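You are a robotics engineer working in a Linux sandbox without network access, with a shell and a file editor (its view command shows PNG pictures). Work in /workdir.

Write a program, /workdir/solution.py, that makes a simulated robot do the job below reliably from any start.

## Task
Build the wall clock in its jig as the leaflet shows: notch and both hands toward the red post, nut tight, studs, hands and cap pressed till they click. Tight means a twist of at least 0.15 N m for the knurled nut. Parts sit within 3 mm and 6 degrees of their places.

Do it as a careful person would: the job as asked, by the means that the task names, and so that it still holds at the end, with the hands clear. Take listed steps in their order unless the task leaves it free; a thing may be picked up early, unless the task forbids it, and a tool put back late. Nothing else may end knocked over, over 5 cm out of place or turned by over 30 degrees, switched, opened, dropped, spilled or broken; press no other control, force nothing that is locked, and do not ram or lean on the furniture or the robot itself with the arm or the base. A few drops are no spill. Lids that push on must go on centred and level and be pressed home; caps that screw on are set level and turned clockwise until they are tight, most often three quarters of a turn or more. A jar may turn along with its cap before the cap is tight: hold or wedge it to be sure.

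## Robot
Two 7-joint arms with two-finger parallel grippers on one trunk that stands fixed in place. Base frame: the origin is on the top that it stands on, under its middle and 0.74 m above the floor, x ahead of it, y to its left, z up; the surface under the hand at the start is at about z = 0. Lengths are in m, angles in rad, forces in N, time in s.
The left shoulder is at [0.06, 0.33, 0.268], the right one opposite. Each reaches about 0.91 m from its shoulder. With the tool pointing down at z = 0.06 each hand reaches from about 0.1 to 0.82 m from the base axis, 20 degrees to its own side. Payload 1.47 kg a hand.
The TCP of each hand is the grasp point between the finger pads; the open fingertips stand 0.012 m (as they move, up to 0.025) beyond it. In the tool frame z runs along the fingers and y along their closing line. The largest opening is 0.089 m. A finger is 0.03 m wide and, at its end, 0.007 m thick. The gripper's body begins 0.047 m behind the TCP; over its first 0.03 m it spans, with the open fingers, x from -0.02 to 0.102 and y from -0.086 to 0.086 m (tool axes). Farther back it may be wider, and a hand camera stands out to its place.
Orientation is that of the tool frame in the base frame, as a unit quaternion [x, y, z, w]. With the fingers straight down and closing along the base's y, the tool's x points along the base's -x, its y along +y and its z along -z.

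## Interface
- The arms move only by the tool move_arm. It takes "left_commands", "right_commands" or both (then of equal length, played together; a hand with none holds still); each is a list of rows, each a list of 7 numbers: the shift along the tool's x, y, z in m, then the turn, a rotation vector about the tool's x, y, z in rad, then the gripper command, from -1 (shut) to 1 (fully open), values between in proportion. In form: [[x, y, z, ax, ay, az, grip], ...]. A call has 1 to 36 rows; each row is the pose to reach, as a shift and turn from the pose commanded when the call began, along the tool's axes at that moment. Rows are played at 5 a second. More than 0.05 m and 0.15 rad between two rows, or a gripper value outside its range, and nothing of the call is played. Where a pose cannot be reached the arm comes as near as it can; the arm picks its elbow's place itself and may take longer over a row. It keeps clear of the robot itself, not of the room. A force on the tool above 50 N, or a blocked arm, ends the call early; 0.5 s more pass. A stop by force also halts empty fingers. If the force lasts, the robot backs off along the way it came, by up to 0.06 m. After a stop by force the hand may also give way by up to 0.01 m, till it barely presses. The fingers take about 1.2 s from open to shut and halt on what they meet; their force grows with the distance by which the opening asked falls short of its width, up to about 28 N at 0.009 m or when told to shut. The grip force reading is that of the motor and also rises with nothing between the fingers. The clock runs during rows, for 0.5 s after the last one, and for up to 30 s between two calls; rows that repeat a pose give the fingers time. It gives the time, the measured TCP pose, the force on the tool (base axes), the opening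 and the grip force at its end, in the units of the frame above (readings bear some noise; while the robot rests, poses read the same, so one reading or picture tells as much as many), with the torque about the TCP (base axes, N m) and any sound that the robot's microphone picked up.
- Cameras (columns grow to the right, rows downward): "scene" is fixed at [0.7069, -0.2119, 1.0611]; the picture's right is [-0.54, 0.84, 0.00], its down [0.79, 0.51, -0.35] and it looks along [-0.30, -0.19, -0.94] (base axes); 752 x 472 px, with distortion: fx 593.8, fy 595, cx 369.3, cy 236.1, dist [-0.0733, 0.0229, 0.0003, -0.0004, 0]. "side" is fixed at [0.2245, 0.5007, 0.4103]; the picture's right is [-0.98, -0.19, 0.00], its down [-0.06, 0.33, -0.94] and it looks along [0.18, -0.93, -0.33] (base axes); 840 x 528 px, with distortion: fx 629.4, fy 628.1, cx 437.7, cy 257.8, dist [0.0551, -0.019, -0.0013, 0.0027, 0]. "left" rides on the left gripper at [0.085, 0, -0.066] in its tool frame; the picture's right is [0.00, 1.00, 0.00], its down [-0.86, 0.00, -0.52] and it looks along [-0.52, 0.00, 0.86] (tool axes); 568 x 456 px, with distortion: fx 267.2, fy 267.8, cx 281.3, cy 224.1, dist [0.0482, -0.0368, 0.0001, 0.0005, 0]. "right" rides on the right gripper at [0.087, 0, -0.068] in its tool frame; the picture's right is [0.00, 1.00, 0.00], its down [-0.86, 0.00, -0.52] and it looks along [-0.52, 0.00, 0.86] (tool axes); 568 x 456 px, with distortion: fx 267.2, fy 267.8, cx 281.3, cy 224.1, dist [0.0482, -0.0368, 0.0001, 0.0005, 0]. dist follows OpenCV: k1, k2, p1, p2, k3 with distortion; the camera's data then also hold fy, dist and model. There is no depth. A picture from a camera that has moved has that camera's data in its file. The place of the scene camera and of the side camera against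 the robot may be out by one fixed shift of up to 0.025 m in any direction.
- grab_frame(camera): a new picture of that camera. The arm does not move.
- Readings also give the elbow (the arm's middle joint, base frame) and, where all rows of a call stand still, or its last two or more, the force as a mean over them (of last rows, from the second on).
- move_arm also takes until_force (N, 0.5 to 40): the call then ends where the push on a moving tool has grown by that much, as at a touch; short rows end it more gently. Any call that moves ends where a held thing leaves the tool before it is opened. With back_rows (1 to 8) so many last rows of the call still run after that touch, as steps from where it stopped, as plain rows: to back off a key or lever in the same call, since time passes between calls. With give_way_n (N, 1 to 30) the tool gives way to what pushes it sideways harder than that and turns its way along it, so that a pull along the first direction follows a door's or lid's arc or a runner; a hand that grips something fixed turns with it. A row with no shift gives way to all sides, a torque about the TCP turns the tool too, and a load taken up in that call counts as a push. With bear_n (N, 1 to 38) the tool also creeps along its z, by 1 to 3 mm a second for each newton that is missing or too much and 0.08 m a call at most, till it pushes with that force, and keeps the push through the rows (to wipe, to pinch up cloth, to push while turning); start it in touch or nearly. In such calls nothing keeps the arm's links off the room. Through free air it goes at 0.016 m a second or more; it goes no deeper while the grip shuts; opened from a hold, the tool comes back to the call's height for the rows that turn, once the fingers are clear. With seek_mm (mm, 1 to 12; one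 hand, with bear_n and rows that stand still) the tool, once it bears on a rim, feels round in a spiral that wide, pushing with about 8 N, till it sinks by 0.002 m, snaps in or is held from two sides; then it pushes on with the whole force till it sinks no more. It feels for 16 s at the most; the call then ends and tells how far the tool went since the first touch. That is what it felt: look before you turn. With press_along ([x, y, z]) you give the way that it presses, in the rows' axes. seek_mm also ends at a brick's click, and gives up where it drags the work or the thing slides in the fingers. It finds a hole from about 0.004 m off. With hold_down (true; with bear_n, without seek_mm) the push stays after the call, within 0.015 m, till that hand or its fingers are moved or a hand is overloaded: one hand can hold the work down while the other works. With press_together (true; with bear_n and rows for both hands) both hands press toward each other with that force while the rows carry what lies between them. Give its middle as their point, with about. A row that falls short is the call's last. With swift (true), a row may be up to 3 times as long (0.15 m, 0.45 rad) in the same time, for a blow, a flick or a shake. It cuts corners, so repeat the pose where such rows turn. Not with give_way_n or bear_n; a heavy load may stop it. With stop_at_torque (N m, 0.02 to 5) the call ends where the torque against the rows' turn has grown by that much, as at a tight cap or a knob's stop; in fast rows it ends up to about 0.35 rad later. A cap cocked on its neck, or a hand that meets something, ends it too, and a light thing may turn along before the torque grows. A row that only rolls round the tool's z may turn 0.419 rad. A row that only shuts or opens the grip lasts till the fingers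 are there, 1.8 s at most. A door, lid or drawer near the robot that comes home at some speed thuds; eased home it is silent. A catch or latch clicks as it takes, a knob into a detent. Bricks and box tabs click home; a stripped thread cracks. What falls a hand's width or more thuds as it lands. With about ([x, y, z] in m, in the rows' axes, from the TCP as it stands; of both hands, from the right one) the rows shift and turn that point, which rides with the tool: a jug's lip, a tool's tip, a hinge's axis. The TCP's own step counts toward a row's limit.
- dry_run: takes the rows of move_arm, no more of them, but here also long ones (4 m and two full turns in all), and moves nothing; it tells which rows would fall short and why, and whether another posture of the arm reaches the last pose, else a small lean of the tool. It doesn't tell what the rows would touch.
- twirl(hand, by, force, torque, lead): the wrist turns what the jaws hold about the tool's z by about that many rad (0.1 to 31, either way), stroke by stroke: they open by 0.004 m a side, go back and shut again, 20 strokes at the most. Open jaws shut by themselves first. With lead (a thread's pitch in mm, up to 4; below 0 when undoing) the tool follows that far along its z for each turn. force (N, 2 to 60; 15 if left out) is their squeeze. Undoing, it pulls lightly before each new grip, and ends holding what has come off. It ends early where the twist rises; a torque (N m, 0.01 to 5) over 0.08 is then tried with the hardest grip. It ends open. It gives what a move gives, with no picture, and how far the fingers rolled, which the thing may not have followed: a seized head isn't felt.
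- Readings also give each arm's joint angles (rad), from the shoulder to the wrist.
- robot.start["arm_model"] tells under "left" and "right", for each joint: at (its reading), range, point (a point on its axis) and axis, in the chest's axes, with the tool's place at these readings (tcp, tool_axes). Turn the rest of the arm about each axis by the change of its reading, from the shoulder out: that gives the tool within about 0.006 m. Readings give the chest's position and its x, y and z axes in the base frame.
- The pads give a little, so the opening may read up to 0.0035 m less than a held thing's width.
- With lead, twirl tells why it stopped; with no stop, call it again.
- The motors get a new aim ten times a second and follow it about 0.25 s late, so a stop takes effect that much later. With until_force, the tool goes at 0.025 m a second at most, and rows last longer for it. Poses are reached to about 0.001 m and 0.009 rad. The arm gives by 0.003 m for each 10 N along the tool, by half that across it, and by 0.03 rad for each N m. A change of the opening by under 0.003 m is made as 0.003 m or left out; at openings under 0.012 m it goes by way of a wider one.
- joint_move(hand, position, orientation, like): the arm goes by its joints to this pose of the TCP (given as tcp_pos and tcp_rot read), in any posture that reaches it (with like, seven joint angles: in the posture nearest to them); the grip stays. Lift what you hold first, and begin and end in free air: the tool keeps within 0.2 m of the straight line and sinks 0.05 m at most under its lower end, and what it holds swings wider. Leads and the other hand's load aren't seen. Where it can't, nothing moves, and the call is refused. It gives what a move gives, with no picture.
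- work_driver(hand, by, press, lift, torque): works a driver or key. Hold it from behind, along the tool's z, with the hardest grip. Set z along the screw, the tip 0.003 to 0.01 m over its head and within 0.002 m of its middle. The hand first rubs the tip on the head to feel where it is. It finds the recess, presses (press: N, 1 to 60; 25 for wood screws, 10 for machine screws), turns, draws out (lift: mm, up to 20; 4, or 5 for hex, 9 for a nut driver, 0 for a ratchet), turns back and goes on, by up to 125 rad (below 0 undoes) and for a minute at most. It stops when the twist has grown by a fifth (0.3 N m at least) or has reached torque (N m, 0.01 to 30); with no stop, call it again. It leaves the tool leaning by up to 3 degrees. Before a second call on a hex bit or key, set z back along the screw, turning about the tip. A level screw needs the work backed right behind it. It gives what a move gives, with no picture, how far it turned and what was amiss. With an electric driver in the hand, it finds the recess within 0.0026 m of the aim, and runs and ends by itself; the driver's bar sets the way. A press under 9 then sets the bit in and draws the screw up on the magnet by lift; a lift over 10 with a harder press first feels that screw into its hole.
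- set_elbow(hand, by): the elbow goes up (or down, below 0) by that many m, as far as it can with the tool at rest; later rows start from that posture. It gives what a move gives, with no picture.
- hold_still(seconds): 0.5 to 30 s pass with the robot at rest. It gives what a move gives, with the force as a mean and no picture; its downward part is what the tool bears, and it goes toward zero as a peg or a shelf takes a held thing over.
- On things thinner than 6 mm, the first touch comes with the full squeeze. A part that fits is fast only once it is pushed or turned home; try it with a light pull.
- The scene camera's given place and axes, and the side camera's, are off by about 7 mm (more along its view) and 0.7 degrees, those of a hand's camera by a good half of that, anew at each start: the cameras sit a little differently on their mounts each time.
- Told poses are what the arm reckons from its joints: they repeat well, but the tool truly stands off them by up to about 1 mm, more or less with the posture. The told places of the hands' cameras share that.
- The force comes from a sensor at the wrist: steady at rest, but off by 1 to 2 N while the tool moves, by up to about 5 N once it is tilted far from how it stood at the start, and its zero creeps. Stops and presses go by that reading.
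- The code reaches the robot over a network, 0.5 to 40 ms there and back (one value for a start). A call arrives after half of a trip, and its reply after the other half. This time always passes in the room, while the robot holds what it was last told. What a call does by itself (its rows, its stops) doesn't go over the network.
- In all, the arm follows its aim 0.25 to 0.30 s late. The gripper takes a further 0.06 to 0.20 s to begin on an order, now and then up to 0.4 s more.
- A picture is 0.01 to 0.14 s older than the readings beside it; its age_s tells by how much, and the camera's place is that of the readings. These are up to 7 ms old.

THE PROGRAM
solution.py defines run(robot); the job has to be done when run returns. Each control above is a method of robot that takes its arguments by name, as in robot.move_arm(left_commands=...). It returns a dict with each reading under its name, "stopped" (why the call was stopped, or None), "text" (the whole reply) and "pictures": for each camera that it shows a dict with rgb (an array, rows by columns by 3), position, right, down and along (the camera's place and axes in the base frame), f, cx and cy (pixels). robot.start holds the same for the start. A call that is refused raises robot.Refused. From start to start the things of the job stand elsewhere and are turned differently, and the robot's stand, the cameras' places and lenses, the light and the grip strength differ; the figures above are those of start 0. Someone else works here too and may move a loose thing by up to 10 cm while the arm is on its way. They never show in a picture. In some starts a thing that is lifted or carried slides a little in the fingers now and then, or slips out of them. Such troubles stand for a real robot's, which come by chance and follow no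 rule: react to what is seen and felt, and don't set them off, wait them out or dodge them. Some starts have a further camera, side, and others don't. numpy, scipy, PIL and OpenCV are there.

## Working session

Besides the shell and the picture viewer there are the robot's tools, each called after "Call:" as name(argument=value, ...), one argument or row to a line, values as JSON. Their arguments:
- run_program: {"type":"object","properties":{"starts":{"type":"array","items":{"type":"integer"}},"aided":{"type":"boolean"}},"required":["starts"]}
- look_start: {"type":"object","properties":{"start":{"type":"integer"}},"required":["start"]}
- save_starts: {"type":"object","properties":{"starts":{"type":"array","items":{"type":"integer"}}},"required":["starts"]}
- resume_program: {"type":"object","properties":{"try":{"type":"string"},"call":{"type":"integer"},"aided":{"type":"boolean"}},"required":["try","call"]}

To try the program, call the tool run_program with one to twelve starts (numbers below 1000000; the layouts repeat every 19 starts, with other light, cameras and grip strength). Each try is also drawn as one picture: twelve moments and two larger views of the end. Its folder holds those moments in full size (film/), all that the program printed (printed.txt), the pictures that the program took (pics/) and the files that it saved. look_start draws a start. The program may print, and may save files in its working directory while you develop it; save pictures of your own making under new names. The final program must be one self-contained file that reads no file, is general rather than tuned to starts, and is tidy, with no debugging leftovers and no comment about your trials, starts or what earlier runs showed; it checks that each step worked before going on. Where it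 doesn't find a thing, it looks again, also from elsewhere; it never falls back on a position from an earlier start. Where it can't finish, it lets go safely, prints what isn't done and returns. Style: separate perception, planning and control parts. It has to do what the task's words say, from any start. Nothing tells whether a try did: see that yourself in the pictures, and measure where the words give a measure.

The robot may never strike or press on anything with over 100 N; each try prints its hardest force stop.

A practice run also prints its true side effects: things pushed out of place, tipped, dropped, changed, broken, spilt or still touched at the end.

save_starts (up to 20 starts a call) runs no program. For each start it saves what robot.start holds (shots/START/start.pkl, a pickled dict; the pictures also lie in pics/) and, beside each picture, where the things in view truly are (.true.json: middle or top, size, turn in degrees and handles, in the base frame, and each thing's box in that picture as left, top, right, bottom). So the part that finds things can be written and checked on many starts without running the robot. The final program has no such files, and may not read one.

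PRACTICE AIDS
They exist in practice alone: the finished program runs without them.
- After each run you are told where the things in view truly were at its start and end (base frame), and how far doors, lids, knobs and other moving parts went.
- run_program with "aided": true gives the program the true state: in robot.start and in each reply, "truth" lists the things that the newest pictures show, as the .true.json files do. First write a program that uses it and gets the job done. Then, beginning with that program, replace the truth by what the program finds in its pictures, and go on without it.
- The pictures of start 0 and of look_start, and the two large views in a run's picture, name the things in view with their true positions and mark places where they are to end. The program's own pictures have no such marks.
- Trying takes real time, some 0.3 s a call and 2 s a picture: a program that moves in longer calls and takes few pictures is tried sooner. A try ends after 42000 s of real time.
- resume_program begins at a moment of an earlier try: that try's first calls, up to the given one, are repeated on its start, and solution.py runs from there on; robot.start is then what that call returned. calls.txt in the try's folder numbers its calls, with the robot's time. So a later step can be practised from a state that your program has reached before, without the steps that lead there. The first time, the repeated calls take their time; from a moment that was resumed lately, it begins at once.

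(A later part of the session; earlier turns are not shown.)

View /workdir/view/out.png

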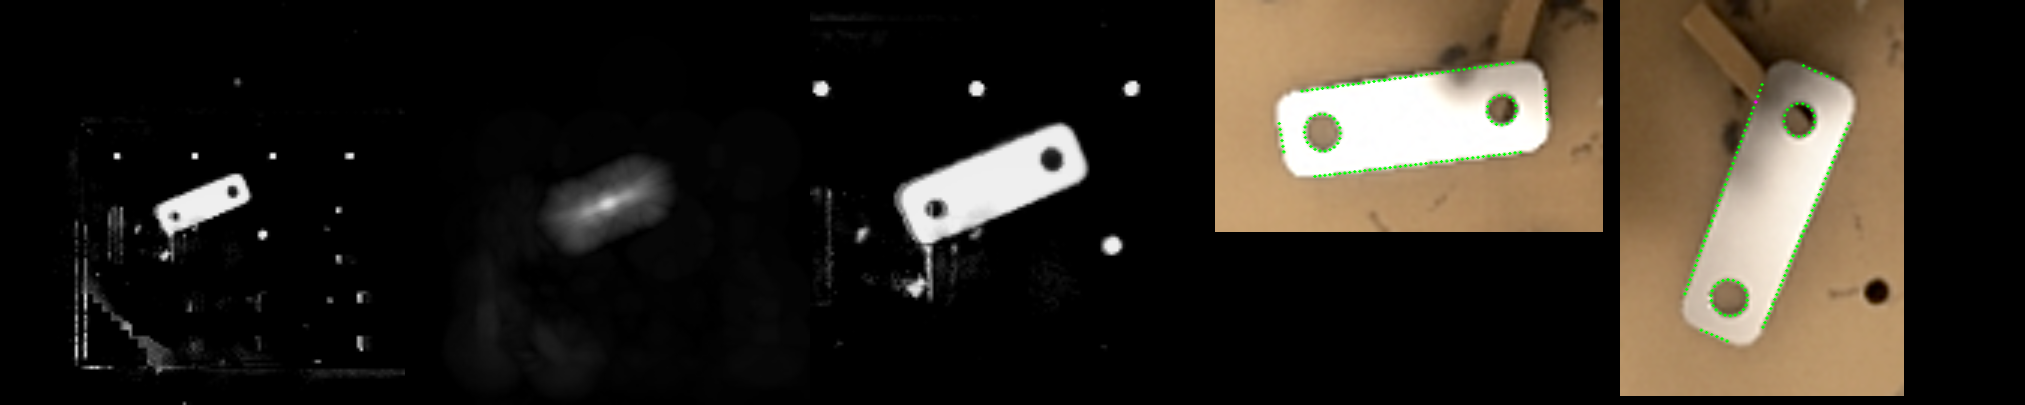

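```bash
cd /workdir; wc -l src/*.py
```

```text
   178 src/00_head.py
   205 src/10_models.py
   341 src/20_perception.py
   196 src/22_silhouettes.py
   231 src/24_search.py
   214 src/30_planning.py
   164 src/32_bench.py
   253 src/34_grasps.py
   188 src/40_control.py
   245 src/45_rig.py
   278 src/47_scout.py
   550 src/50_job.py
    43 src/60_debug.py
  3086 total
```

```bash
cd /workdir; cat src/50_job.py
```

```text
# ======================================================================================================================
# The job
# ======================================================================================================================

def find_jig(arms, pictures):
    """A first guess at the jig's pose. Where it doesn't show, the hands go up, turn and look again."""
    for attempt in range(5):
        found = []
        for camera, picture in pictures.items():
            view = View(picture, tool=arms[camera].pose if camera in arms else None)
            score, pose = search([view], JIG_MARKS, (-0.1, -0.85), (0.9, 0.85), np.arange(36) * np.pi / 18)[0]
            found.append((score + 0.2 * (camera in arms and score > 0.6), pose, view))
        score, pose, view = max(found, key=lambda result: result[0])
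        log('jig', score, pose[:2, 3], np.degrees(yaw_of(pose)))  #DBG
        if score > 0.6:
            return search([view], JIG_MARKS, (-0.02, -0.02), (0.02, 0.02), np.radians(np.arange(-9, 10)), pose, 0.002)[0][1]
        for arm in arms.values():
            outward = np.sign(arm.kinematics.shoulder[1])
            arm.move(turned(shifted(arm.aim, 0.03 * Z), arm.aim[:3, 3], 0.6 * outward * Z), until_force=8)
            arm.wait()
        pictures = {camera: arms["left"].picture(camera) for camera in pictures}
    raise Trouble("the jig was not found")


def park(idle, working, bench):
    """Takes the idle arm out of the way and enters it on the bench's map."""
    shoulder = idle.kinematics.shoulder
    centres, radii = working.kinematics.balls(working.posture, gripper_balls(FULL_OPENING)[-12:])
    bench.other_arm = [Ball(centre, radius + 0.02) for centre, radius in zip(centres[0], radii)]
    bench.other_arm.append(Box.spanning(bench.jig, (0.41, -2, 0), (1, 2, 2)))  # the jig's turn is not yet well known
    poses = [hand_down(shoulder * (1, 1, 0) + 0.21 * heading(yaw) + 0.55 * Z, yaw + np.pi + turn)
             for yaw in np.radians(np.arange(-90, 91, 10)) for turn in (-0.8, 0.0, 0.8)]
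    gaps = np.array([np.linalg.norm(pose[:3, 3] - place(bench.jig, (0, -0.25, 0.3))) for pose in poses])
    Rig(idle, bench).go([[pose] for pose in poses], 0.02, 3 * np.maximum(0.65 - gaps, 0))
    centres, radii = idle.kinematics.balls(idle.posture, np.array([(0, 0, z, 0.11) for z in (-0.05, -0.15, -0.25)]))
    bench.other_arm = [Ball(*ball) for ball in zip(centres[0], radii)] + [Column(shoulder, 0.1, 0, 0.37)]
    working.reply = idle.reply


class Job:
    """The steps of the leaflet. Each raises Trouble if it has not worked, and may then be tried again."""

    HOVER = SHAFT_TIP + 0.022  # height of a part's underside while it is lined up with the shaft
    TIGHT = 0.22  # N m

    def __init__(self, robot):
        self.robot = robot
        self.arm = self.bench = self.rig = self.scout = None
        self.entry = None  # the hole into which the level hand has last set a stud
        self.faults = []

    def steps(self):
        return [("finding the jig and the parts", self.get_bearings),
                ("making room", self.make_room),
                ("measuring the shaft", lambda: self.scout.sight_shaft(MOVEMENT_TOP + 0.003)),
                ("the hanger", lambda: self.mount_flat(HANGER)),
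                ("the rubber washer", lambda: self.mount_flat(RUBBER)),
                ("the clock face", self.mount_face),
                ("the brass washer", lambda: self.mount_flat(BRASS)),
                ("putting the nut on", lambda: self.lay_on(NUT)),
                ("tightening the nut", self.tighten_nut),
                *[(f"hour stud {number}", partial(self.mount_stud, number)) for number in range(1, 5)],
                ("the hour hand", lambda: self.mount_hand(HOUR)),
                ("the minute hand", lambda: self.mount_hand(MINUTE)),
                ("the cap", self.mount_cap)]

    # Preparing

    def get_bearings(self):
        """Finds the jig, picks the arm that works, calibrates its camera and finds the other things."""
        if self.arm is None:
            arms = {side: Arm(self.robot, side) for side in ("left", "right")}
            self.bench = bench = Bench(find_jig(arms, self.robot.start["pictures"]))
            self.arm, idle = sorted(arms.values(), key=lambda arm: np.linalg.norm(arm.kinematics.shoulder - bench.jig[:3, 3]))
            self.rig = Rig(self.arm, bench)
            self.scout = Scout(self.rig)
            _watch_over(self)  #DBG
            park(idle, self.arm, bench)
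            self.arm.set_opening(0.03)
        self.scout.take_stock(self.scout.calibrate())

    def make_room(self):
        """Moves the loose parts away that the hand would run into, or that the mounted face would cover."""
        bench = self.bench
        pinch = self.choose_pinch()
        passes = [(tool, Pinch.OPENING) for tool in pinch.chain(bench.face, bench.face_seat)]
        passes += [(grasp.tool, grasp.width + grasp.gap) for part, pose in bench.waiting.items()
                   for grasp in part_grasps(part, pose, bench.things(part))[:2]]
        bench.reserve(passes)
        tries = {}
        for _ in range(24):
            items = [item for item in bench.loose if bench.in_the_way(item) and tries.get(item, 0) < 5]
            if not items:
                return
            item = min(items, key=lambda item: tries.get(item, 0))
            tries[item] = tries.get(item, 0) + 1
            try:
                if self.still_there(item) and bench.in_the_way(item):
                    self.lay_aside(item)
            except Trouble as trouble:
                log('TROUBLE making room', trouble)  #DBG
                self.recover()

    def choose_pinch(self):
        """The best way to take the face to the jig. If there is none, the face is first turned on its stand."""
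        rig, bench = self.rig, self.bench

        def rate(chains):
            return rig.rate(chains, 0.002, Pinch.OPENING, bench.room() + bench.things(bench.face) + bench.other_arm)[0]

        pinches = [Pinch(angle, side) for angle in np.radians(np.arange(20, 341, 5)) for side in (1, -1)]
        pinches = [pinches[index] for index in np.flatnonzero(np.isfinite(rate([pinch.ending(bench.face_seat) for pinch in pinches])))]
        for _ in range(4):
            self.scout.measure_face()
            chains = [pinch.chain(bench.face, bench.face_seat) for pinch in pinches]
            costs = rate(chains)
            if np.isfinite(costs).any():
                costs += [2.0 * bench.crowding(chain, Pinch.OPENING) for chain in chains]
                log('pinch', np.degrees(pinches[np.argmin(costs)].angle), pinches[np.argmin(costs)].side, np.sort(costs)[:5])  #DBG
                return pinches[np.argmin(costs)]
            turns = np.radians([20, -20, 30, -30, 40, -40, 55, -55, 75, -75, 110, -110, 150, -150])
            counts = np.array([np.isfinite(rate([pinch.chain(bench.face @ flat_pose(0, 0, turn), bench.face_seat)
                                                 for pinch in pinches])).sum() for turn in turns])
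            log('turn', counts)  #DBG
            if not counts.any():
                break
            self.turn_face([np.clip(turns[index], -1, 1) for index in np.argsort(np.abs(turns) - counts) if counts[index]])
        raise Trouble("the arm cannot take the face by its rim")

    def turn_face(self, angles):
        """Turns the face on its stand, with a finger in its notch, by one of these angles; earlier ones are preferred."""
        arm, face = self.arm, self.bench.face
        arm.set_opening(0.05)
        ways = list(itertools.product(angles, (1, -1), (0, np.pi), (0.0, 0.3, -0.3)))
        chains = [[notch_hook(face, share * angle, height, *way) for share, height in ((0, 0.02), (0.5, 0.007), (1, 0.007))]
                  for angle, *way in ways]
        bias = np.array([0.3 * angles.index(angle) + 8 * abs(lean) for angle, _, _, lean in ways])
        angle, *way = ways[self.rig.reach(chains, "the notch of the face", margin=0.002, bias=bias)]
        arm.move(notch_hook(face, 0, 0.004, *way), until_force=5)
        if arm.move(notch_hook(face, 0, -0.007, *way), stride=0.002, until_force=3):
            arm.play([notch_hook(face, share * angle, -0.007, *way) for share in np.linspace(0, 1, 18)[1:]])
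        arm.shift(0.035 * Z)

    # Loose parts

    def still_there(self, item):
        """Measures a loose part; if it has gone, finds it again and tells that it had."""
        if self.scout.inspect(item):
            return True
        self.scout.lose(item)
        self.scout.look_for(item.body, item.centre)
        return False

    def take_item(self, item, grasps, margin, bias=0.0):
        """Takes a loose part in the best of the grasps and tells whether the arm could reach any."""
        rig, bench = self.rig, self.bench
        approached = rig.approach(grasps, item, margin, bias)
        if approached is None:
            return False
        index, views = approached
        pose, mismatch = relocate_item(views, item, rig.screens() + bench.neighbours(item)) or (item.pose, 0.0)
        log('relocate', mm((pose - item.pose)[:3, 3]), np.degrees(turn_of(pose @ inverse(item.pose))), mismatch)  #DBG
        _tell(rig, item.body, pose)  #DBG
        if mismatch > 1.5 * MISMATCH_LIMIT:
            raise Trouble(f"the {item.body.name} has moved")
        try:
            rig.take(grasps[index].following(item.pose, pose), item.body, pose)
        finally:
            if rig.has_taken:
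                bench.loose.remove(item)
        return True

    def lay_aside(self, item):
        """Puts a loose part down at an open spot, in the way in which it has to be taken to be mounted."""
        rig, bench = self.rig, self.bench
        solids = bench.obstacles(item) + self.arm.planner.no_hand_zone
        grasps = [grasp for gap in (0.008, 0.004, 0.002) for grasp in shifting_grasps(item, bench.level_under(item), gap, solids)]
        if not self.take_item(item, grasps, 0.0, 0.6 * righting_costs(grasps, item.body, item.pose)):
            raise Trouble(f"the fingers cannot get at a {item.body.name}")
        self.put_away()

    def put_away(self):
        """Sets what the hand holds down at an open spot, turned toward the way in which it can be mounted."""
        rig, bench, thing, held = self.rig, self.bench, self.rig.load.thing, self.rig.load.held
        rig.rise(0.06)
        spots = bench.free_spots(rig.load_pose[:3, 3], self.arm.kinematics.shoulder)[:40:4]
        ways = setting_down(thing, held)
        options = [(flat_pose(*spot[:2], yaw) @ tool, rank + 0.1 * order) for order, spot in enumerate(spots) for yaw in ALL_ROUND[::2]
                   for rank, (_, tool) in enumerate(ways)]
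        tools, bias = map(np.array, zip(*options))
        if isinstance(thing, Body):
            later = rig.rate([regrasp(thing, tool @ held).chain() for tool in tools], 0.0, thing.width + 0.011)[0]
            bench.loose.append(Item(thing, rig.set_down(tools, bias=np.minimum(later, 12) + bias)))
        else:
            pose = rig.set_down(tools, bias=bias)
            rig.rise(0.06)
            self.scout.look_for(thing, pose[:3, 3])

    def fetch(self, body):
        """Gets a loose part into the hand, in a grasp in which it can be mounted."""
        bench = self.bench
        for _ in range(5):
            if not any(item.body is body for item in bench.loose):
                self.scout.look_for(body)
            item = max((item for item in bench.loose if item.body is body), key=bench.readiness)
            item.attempts += 1
            if not self.still_there(item):
                continue
            if self.take_item(item, mounting_grasps(item, bench.level_under(item)), 0.002):
                self.rig.rise(0.06)
                return
            self.lay_aside(item)
        raise Trouble(f"no {body.name} could be taken")

    # Parts that go on the shaft

    def take_part(self, part):
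        """Gets a flat part into the hand, and tells whether it can be mounted in that grasp."""
        rig, bench = self.rig, self.bench
        if part not in bench.waiting:
            self.scout.look_for(part)
        guess = bench.waiting[part]
        astray = np.abs(guess - bench.board @ flat_pose(*part.slot, RIDGE_TOP))[:3, 3].max() > 0.003
        grasps = part_grasps(part, guess, bench.obstacles(part), astray)
        later = np.array([min(rig.rate(self.shaft_chains(part, inverse(grasp.tool) @ guess)[::3], 0.0, grasp.width)[0]) for grasp in grasps])
        costs = np.minimum(later, 20 + righting_costs(grasps, part, guess) if astray else np.inf)
        approached = rig.approach(grasps, part, -0.001, costs)
        if approached is None:
            raise Trouble(f"the arm found no way to the {part.name}")
        index, views = approached
        spreads = (0.003, 0.003, 0.001, 1e-6, 1e-6, 0.04 if part.blade else 1e-6)
        pose, support = fit_outline(views, part_outline(part, guess[2, 2] < 0), guess, (), spreads, 7)
        log('part', part.name, mm(place(inverse(guess), pose[:3, 3])), np.degrees(yaw_of(inverse(guess) @ pose)), support, 'lean', np.degrees(np.arccos(-grasps[index].tool[2, 2])), 'cost', grasps[index].cost, later[index])  #DBG
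        _tell(rig, part, pose)  #DBG
        if support < (0.4 if astray else 0.5):
            rig.rise(guess[2, 3] + 0.08)
            self.scout.track(part)
            raise Trouble(f"the {part.name} has moved")
        if bench.dial is None:
            self.scout.align_scene_camera()
        try:
            rig.take(grasps[index].following(guess, pose), part, pose, squeeze=0.0185 if part is RUBBER else 0.0)
        finally:
            if rig.has_taken:
                del bench.waiting[part]
        rig.rise(max(0.07, guess[2, 3] + 0.045))
        return np.isfinite(later[index])

    def shaft_chains(self, part, held):
        """The ways for the tool to bring a part, held like this, down over the shaft."""
        return [[self.bench.shaft @ flat_pose(0, 0, turn, z) @ inverse(held) for z in (self.HOVER, SHAFT_TIP + 0.008)]
                for turn in ([0.0] if part.blade else ALL_ROUND)]

    def thread(self, part):
        """Lowers the part in the hand over the shaft, and gives the wrist's reading from before it touched."""
        rig, bench = self.rig, self.bench
        turn = ALL_ROUND[rig.reach(self.shaft_chains(part, rig.load.held), "the shaft", margin=0.002)]
        rig.view('held'); _tell(rig, part, rig.load_pose)  #DBG
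        search = HoleSearch(shaft_barriers(part.hole, part.seat), (0.0005, 0.0005, 0.0), 0.0012 if part is CAP else 0.0025)
        self.arm.wait(0.5)
        unloaded = self.arm.wrench
        rig.insert(bench.shaft @ flat_pose(0, 0, turn, part.seat), search, SHAFT_TIP + 0.003, seek=part is not HANGER)
        return unloaded

    def aim_hand(self):
        """Turns the clock hand in the fingers about the shaft until it is seen to point straight; tells whether it does."""
        rig, arm = self.rig, self.arm
        for _ in range(3):
            if not self.scout.sight_held_hand():
                return False
            skew = yaw_of(inverse(self.bench.shaft) @ rig.load_pose)
            if abs(skew) < np.radians(1.5):
                return True
            arm.move(turned(arm.aim, rig.load_pose[:3, 3], -skew * Z), swing=0.04, rest=1)
        return False

    def lay_on(self, part):
        """Brings a part onto the shaft, unless it is there already."""
        if part not in self.bench.stack:
            if part in BODIES:
                self.fetch(BODIES[part])
            elif not self.take_part(part):
                self.put_away()
                raise Trouble(f"the {part.name} had to be turned first")
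            unloaded = self.thread(part)
            if part in (HOUR, MINUTE) and self.aim_hand():
                self.arm.press(unloaded, 0.0035)
            self.rig.release(0.012 if part is NUT else 0.006)
            self.bench.stack.append(part)

    def check_on_shaft(self, part):
        """Makes sure by sight that a part lies on its seat, and tells by how much it is turned there."""
        self.rig.rise(SHAFT_TIP + 0.015)
        error, support = self.scout.measure_seated(part)
        if support < 0.3 or np.linalg.norm(error[:2, 3]) > 0.003:
            raise Trouble(f"the {part.name} does not lie on its seat")
        return yaw_of(error)

    def mount_flat(self, part):
        self.lay_on(part)
        if abs(self.straighten(part, np.radians(2.5))) > SKEW_LIMIT:
            raise Trouble(f"the {part.name} does not point to the red post")

    def straighten(self, part, wanted):
        """Turns a part that lies loose on the shaft toward the red post, and tells by how much it is still off."""
        for _ in range(3):
            error = self.check_on_shaft(part)
            if abs(error) < wanted:
                return error
            self.turn_on_shaft(part, error)
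        return self.check_on_shaft(part)

    def turn_on_shaft(self, part, error):
        """Takes hold of a part that lies askew on its seat, and turns it straight."""
        rig, arm, seat = self.rig, self.arm, self.bench.seat(part)
        hub = make_pose((part.grips[0], 0, max(part.tips, 0.0) + 0.002))
        ways = [[seat @ flat_pose(0, 0, turn) @ hub @ fingers_at(np.zeros(3), yaw) for turn in (error, 0.0)] for yaw in (0, np.pi)]
        arm.set_opening(2 * part.radius + 0.008)
        askew, straight = ways[rig.reach([[shifted(way[0], 0.05 * Z)] for way in ways], f"the {part.name}")]
        arm.settle(shifted(askew, 0.025 * Z), 0.005 * Z, 0.0004)
        arm.touch(-0.025 * Z, stride=0.002)
        arm.set_opening(0)
        arm.move(shifted(straight, (arm.aim - askew)[2, 3] * Z), swing=0.05, about=place(inverse(askew), seat[:3, 3]), stop_at_torque=0.15)
        arm.set_opening(2 * part.radius + 0.006)

    def mount_face(self):
        rig, arm, bench = self.rig, self.arm, self.bench
        pinch = self.choose_pinch()
        self.scout.align_scene_camera()
        face, seat = bench.face, bench.face_seat
        arm.set_opening(Pinch.OPENING)
        chain = pinch.chain(face, seat)
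        rig.reach([chain], "the rim of the face", margin=0.002, solids=bench.obstacles(face))
        arm.move(pinch.scoop(face, 0), stride=0.003, until_force=4)
        if np.linalg.norm((arm.pose - pinch.scoop(face, 0))[:3, 3]) > 0.005:
            arm.move(chain[0])
            raise Trouble("the fingers ran into the rim of the face")
        arm.play([pinch.scoop(face, share) for share in np.linspace(0, 1, 13)[1:]])
        arm.set_opening(0)
        arm.wait(0.5)
        if not 0.002 < arm.opening < 0.008:
            arm.set_opening(Pinch.OPENING)
            arm.play([pinch.scoop(face, share) for share in np.linspace(1, 0, 13)[1:]])
            arm.move(chain[0])
            raise Trouble("the fingers missed the rim of the face")
        arm.lost_load = False
        rig.load = Load(FACE, inverse(pinch.tool(np.eye(4))) @ make_pose(-FACE_THICKNESS * Z), arm.opening, arm.pose)
        arm.move(chain[3], stride=0.012, swing=0.04)
        rig.check_load()
        arm.move(chain[5], stride=0.02, swing=0.06, about=rig.load.held[:3, 3])
        rig.check_load()
        self.scout.sight_held_face()
        barriers = shaft_barriers(FACE.hole, FACE.seat) + [(RED_POST_TOP + 0.001, RED_POST[0], NOTCH_HALF_WIDTH - RED_POST_RADIUS)]
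        rig.insert(seat, HoleSearch(barriers, (0.0008, 0.0008, 0.007), 0.007), SHAFT_TIP + 0.004, force=1.5, tries=16)
        rig.release()
        arm.move(arm.aim @ make_pose(-0.026 * Z), stride=0.005)
        arm.shift(0.07 * Z)
        bench.face, bench.reserved, bench.dial = None, [], shifted(seat, FACE_THICKNESS * Z)
        self.check_face()

    def check_face(self):
        bench = self.bench
        dial, support = self.scout.measure_dial(self.rig.look_twice(bench.jig[:3, 3] + 0.11 * Z, 0.18, (1.3, 1.1), name='dial'))
        _tell(self.rig, 'face', dial)  #DBG
        error = inverse(shifted(bench.face_seat, FACE_THICKNESS * Z)) @ dial
        if support < 0.5 or np.linalg.norm(error[:3, 3]) > 0.0035 or np.linalg.norm(turn_of(error)) > 0.05:
            raise Trouble("the face does not lie on its seat")
        bench.dial = flat_pose(*dial[:2, 3], yaw_of(dial), bench.dial[2, 3])

    def straddle_nut(self):
        """Brings the open fingers round the nut, just above the face; twirling lets the hand drift."""
        arm, point = self.arm, self.bench.shaft[:3, 3] + (self.bench.dial[2, 3] + 0.003) * Z
        if arm.opening < NUT_BODY.width + 0.008:
            arm.set_opening(NUT_BODY.width + 0.012)
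        tool = fingers_at(point, yaw_of(arm.pose))
        if np.linalg.norm((arm.pose - tool)[:3, 3]) > 0.01:
            tools = [fingers_at(point, yaw) for yaw in ALL_ROUND]
            tool = tools[self.rig.reach([[shifted(tool, 0.04 * Z), shifted(tool, 0.002 * Z)] for tool in tools], "the nut", margin=0.001)]
        arm.move(tool, until_force=5)

    def tighten_nut(self):
        """Runs the nut down until the twist rises, and tries it once more with the wrist."""
        arm = self.arm
        for _ in range(12):
            self.straddle_nut()
            arm.call("twirl", None, hand=arm.side, by=9, torque=self.TIGHT)
            if arm.reply["stopped"] and "twist" in arm.reply["stopped"]:
                arm.set_opening(0)
                arm.wait(0.5)
                gripped, before = abs(arm.opening - NUT_BODY.width) < 0.004, arm.pose
                stopped = arm.play(arm.line(arm.aim @ make_pose(turn=0.25 * Z), swing=0.015), stop_at_torque=0.19)["stopped"]
                log('nut check', gripped, stopped, np.degrees(turn_of(inverse(before) @ arm.pose)), arm.reading('wrist_torque'))  #DBG
                arm.set_opening(NUT_BODY.width + 0.01)
                if gripped and stopped:
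                    self.check_on_shaft(NUT)
                    self.check_face()
                    return
        raise Trouble("the nut did not get tight")

    def mount_hand(self, part):
        """A hand is pressed home while the fingers keep it straight; if it slides in them, it is pressed from above."""
        self.lay_on(part)
        if not self.has_clicked:
            self.straighten(part, np.radians(1.5))
            self.press_on_shaft(part, 0.008)
        if abs(self.check_on_shaft(part)) > SKEW_LIMIT:
            self.faults.append(f"the {part.name} does not point to the red post")

    def mount_cap(self):
        self.lay_on(CAP)
        self.check_on_shaft(CAP)
        self.press_on_shaft(CAP, 0.0)
        self.check_on_shaft(CAP)

    def press_on_shaft(self, part, opening):
        top = self.bench.shaft[:3, 3] + (part.seat + part.height + 0.001) * Z
        tools = [hand_down(top + fingertip(opening) * Z, yaw) for yaw in yaw_of(self.arm.aim) + ALL_ROUND]
        self.click(f"the {part.name}", tools, opening, top)

    @property
    def has_clicked(self):
        """Whether a click has been heard since the latest part was taken."""
        return self.arm.snaps > self.rig.snaps_at_take

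    def click(self, name, tools, opening, point, share=0.0):
        """Presses a part until it clicks, unless it has clicked on its way in."""
        if not any(self.has_clicked or self.rig.press_home(tools, opening, point, more * share) for more in (1.0, 1.2, 1.35)):
            self.faults.append(f"{name} did not click")
            log('UNCLICKED', name)  #DBG

    # Studs. They lie on their sides, so a level hand sets them in; it reaches only some holes, and a hand
    # from above takes them on from there.

    def mount_stud(self, count):
        """Gets the studs in the face up to this count."""
        bench = self.bench
        if len(bench.studs) < count:
            self.enter_stud()
        if bench.studs[-1] == self.entry and count < 4:
            self.move_stud()
        self.press_stud(bench.studs[-1])
        self.rig.view('pressed'); _tell(self.rig, STUD_BODY, bench.hole(bench.studs[-1]))  #DBG

    def enter_stud(self):
        """Sets a loose stud into the open hole that a level hand reaches best."""
        rig, bench = self.rig, self.bench
        self.fetch(STUD_BODY)
        held = rig.load.held
        rig.load.held = held @ flat_pose(0, 0, np.pi * (held[2, 0] > 0))
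        rig.view('held'); _tell(rig, STUD_BODY, rig.load_pose)  #DBG
        ways = list(itertools.product(bench.open_holes, np.radians(np.arange(-72, 73, 12))))
        chains = [[bench.hole(*way) @ make_pose((back, 0, height)) @ inverse(rig.load.held)
                   for back, height in ((0.03, 0.022), (0, 0.02), (0, 0.004))] for way in ways]
        self.entry, turn = ways[rig.reach(chains, "a hole for a stud", margin=0.001)]
        dial, support = self.scout.measure_dial([rig.view('aim')])
        _tell(rig, STUD_BODY, rig.load_pose)  #DBG
        shift = place(dial, STUD_HOLES[self.entry]) - bench.hole(self.entry)[:3, 3] if support > 0.5 else np.zeros(3)
        self.arm.move(shifted(bench.hole(self.entry, turn), 0.017 * Z) @ inverse(rig.load.held))
        self.set_stud(self.entry, shifted(bench.hole(self.entry, turn), shift), 0.0006)

    def press_stud(self, index):
        """The studs lie beyond the posts that bear the face, so one finger holds the face down while the other presses."""
        height, span = STUD_BODY.height + 0.0008, FULL_OPENING + FINGER_THICKNESS
        top = self.bench.hole(index) @ make_pose(height * Z)
        chords = [top @ flat_pose(0, 0, skew) @ make_pose(turn=-height / span * Y) for skew in (-0.44, 0.44)]
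        tools = [chord @ hand_down((-FULL_OPENING / 2 - 0.001, 0, fingertip(FULL_OPENING)), side * np.pi / 2)
                 for chord in chords for side in (1, -1)]
        self.click(f"the stud at {3 * (4 - index)} o'clock", tools, FULL_OPENING, top[:3, 3], 0.52)

    def set_stud(self, index, seat, spread):
        search = HoleSearch([(seat[2, 3] + STUD_PIN, 0.0, 0.0008)], (spread, spread, 0.0), 0.0033)
        self.rig.insert(seat, search, seat[2, 3] + STUD_PIN + 0.003, tries=12)
        self.rig.release()
        self.bench.studs.append(index)
        self.arm.shift(0.03 * Z)
        if not self.scout.sees_stud(index):
            self.bench.studs.pop()
            self.rig.dropped = STUD_BODY, seat[:3, 3]
            raise Trouble("a stud did not stay in its hole")

    def move_stud(self):
        """Takes the latest stud from above out of its hole and sets it into another."""
        rig, arm, bench = self.rig, self.arm, self.bench
        source, target = bench.studs[-1], bench.open_holes[0]
        pose, way = shifted(bench.hole(source), 0.001 * Z), (bench.hole(target) - bench.hole(source))[:3, 3]
        grasps = [Grasp(fingers_at(pose[:3, 3] + 0.002 * Z, yaw), STUD_BODY.width, 0.012, spare=None) for yaw in ALL_ROUND + yaw_of(pose)]
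        arm.set_opening(grasps[0].width + grasps[0].gap)
        chains = [[grasp.back(0.04), shifted(grasp.back(0.045), way), shifted(grasp.back(0.001), way)] for grasp in grasps]
        grasp = grasps[rig.reach(chains, "a stud in the face", margin=0.001)]
        rig.view('station'); _tell(rig, STUD_BODY, pose)  #DBG
        try:
            rig.take(grasp, STUD_BODY, pose)
        finally:
            if rig.has_taken:
                bench.studs.pop()
        rig.rise(SHAFT_TIP + 0.016)
        arm.shift(way)
        rig.check_load()
        self.set_stud(target, shifted(pose, way - 0.001 * Z), 0.0004)

    # The whole

    def recover(self):
        """After a step has failed: puts down what the hand holds, and lifts the hand clear."""
        rig = self.rig
        if rig is None:
            return
        rig.rise(SHAFT_TIP + 0.025)
        if rig.dropped is not None:
            (thing, point), rig.dropped = rig.dropped, None
            log('DROPPED', thing.name, 'at', mm(place(inverse(self.bench.jig), point)))  #DBG
            self.arm.wait(2); self.arm.set_opening(0.03); rig.look_twice(point * (1, 1, 0) + 0.04 * Z, 0.24, (1.35, 1.1), name='dropped'); _tell(rig, thing, make_pose(point))  #DBG
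            self.scout.missing += [thing] * isinstance(thing, Body)
            if thing is not FACE:
                self.scout.look_for(thing, point)
        if rig.load is not None and isinstance(rig.load.thing, Body):
            self.put_away()
        elif rig.load is not None:
            part, pose = rig.load.thing, rig.set_down([rig.load.origin])
            if part is not FACE:
                self.bench.waiting[part] = pose
        rig.rise(SHAFT_TIP + 0.025)

    def build(self):
        """Does the steps in turn, and tells what is not done."""
        steps = self.steps()
        for number, (name, step) in enumerate(steps):
            if number < _LOG.get('from', 0): continue  #DBG
            _save(self, number, name)  #DBG
            for attempt in range(4):
                try:
                    step()
                    break
                except Exception as trouble:  # whatever went wrong, the hand has to let go safely
                    log('TROUBLE', name, trouble, '' if isinstance(trouble, Trouble) else traceback.format_exc())  #DBG
                    if _LOG.get('strict'): raise  #DBG
                    with suppress(Trouble, self.robot.Refused):
                        self.recover()
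                    if attempt == 2 and number > 0 and name != 'the clock face': log('SKIPPED', name); print('SKIPPED', name, trouble); break  #DBG
                    if attempt == 3:
                        return self.faults + [f"{name}: {trouble}"] + [later for later, _ in steps[number + 1:]]
        self.rig.rise(0.2)
        return self.faults


def run(robot):
    for shortfall in Job(robot).build():
        print("Not done:", shortfall)
```

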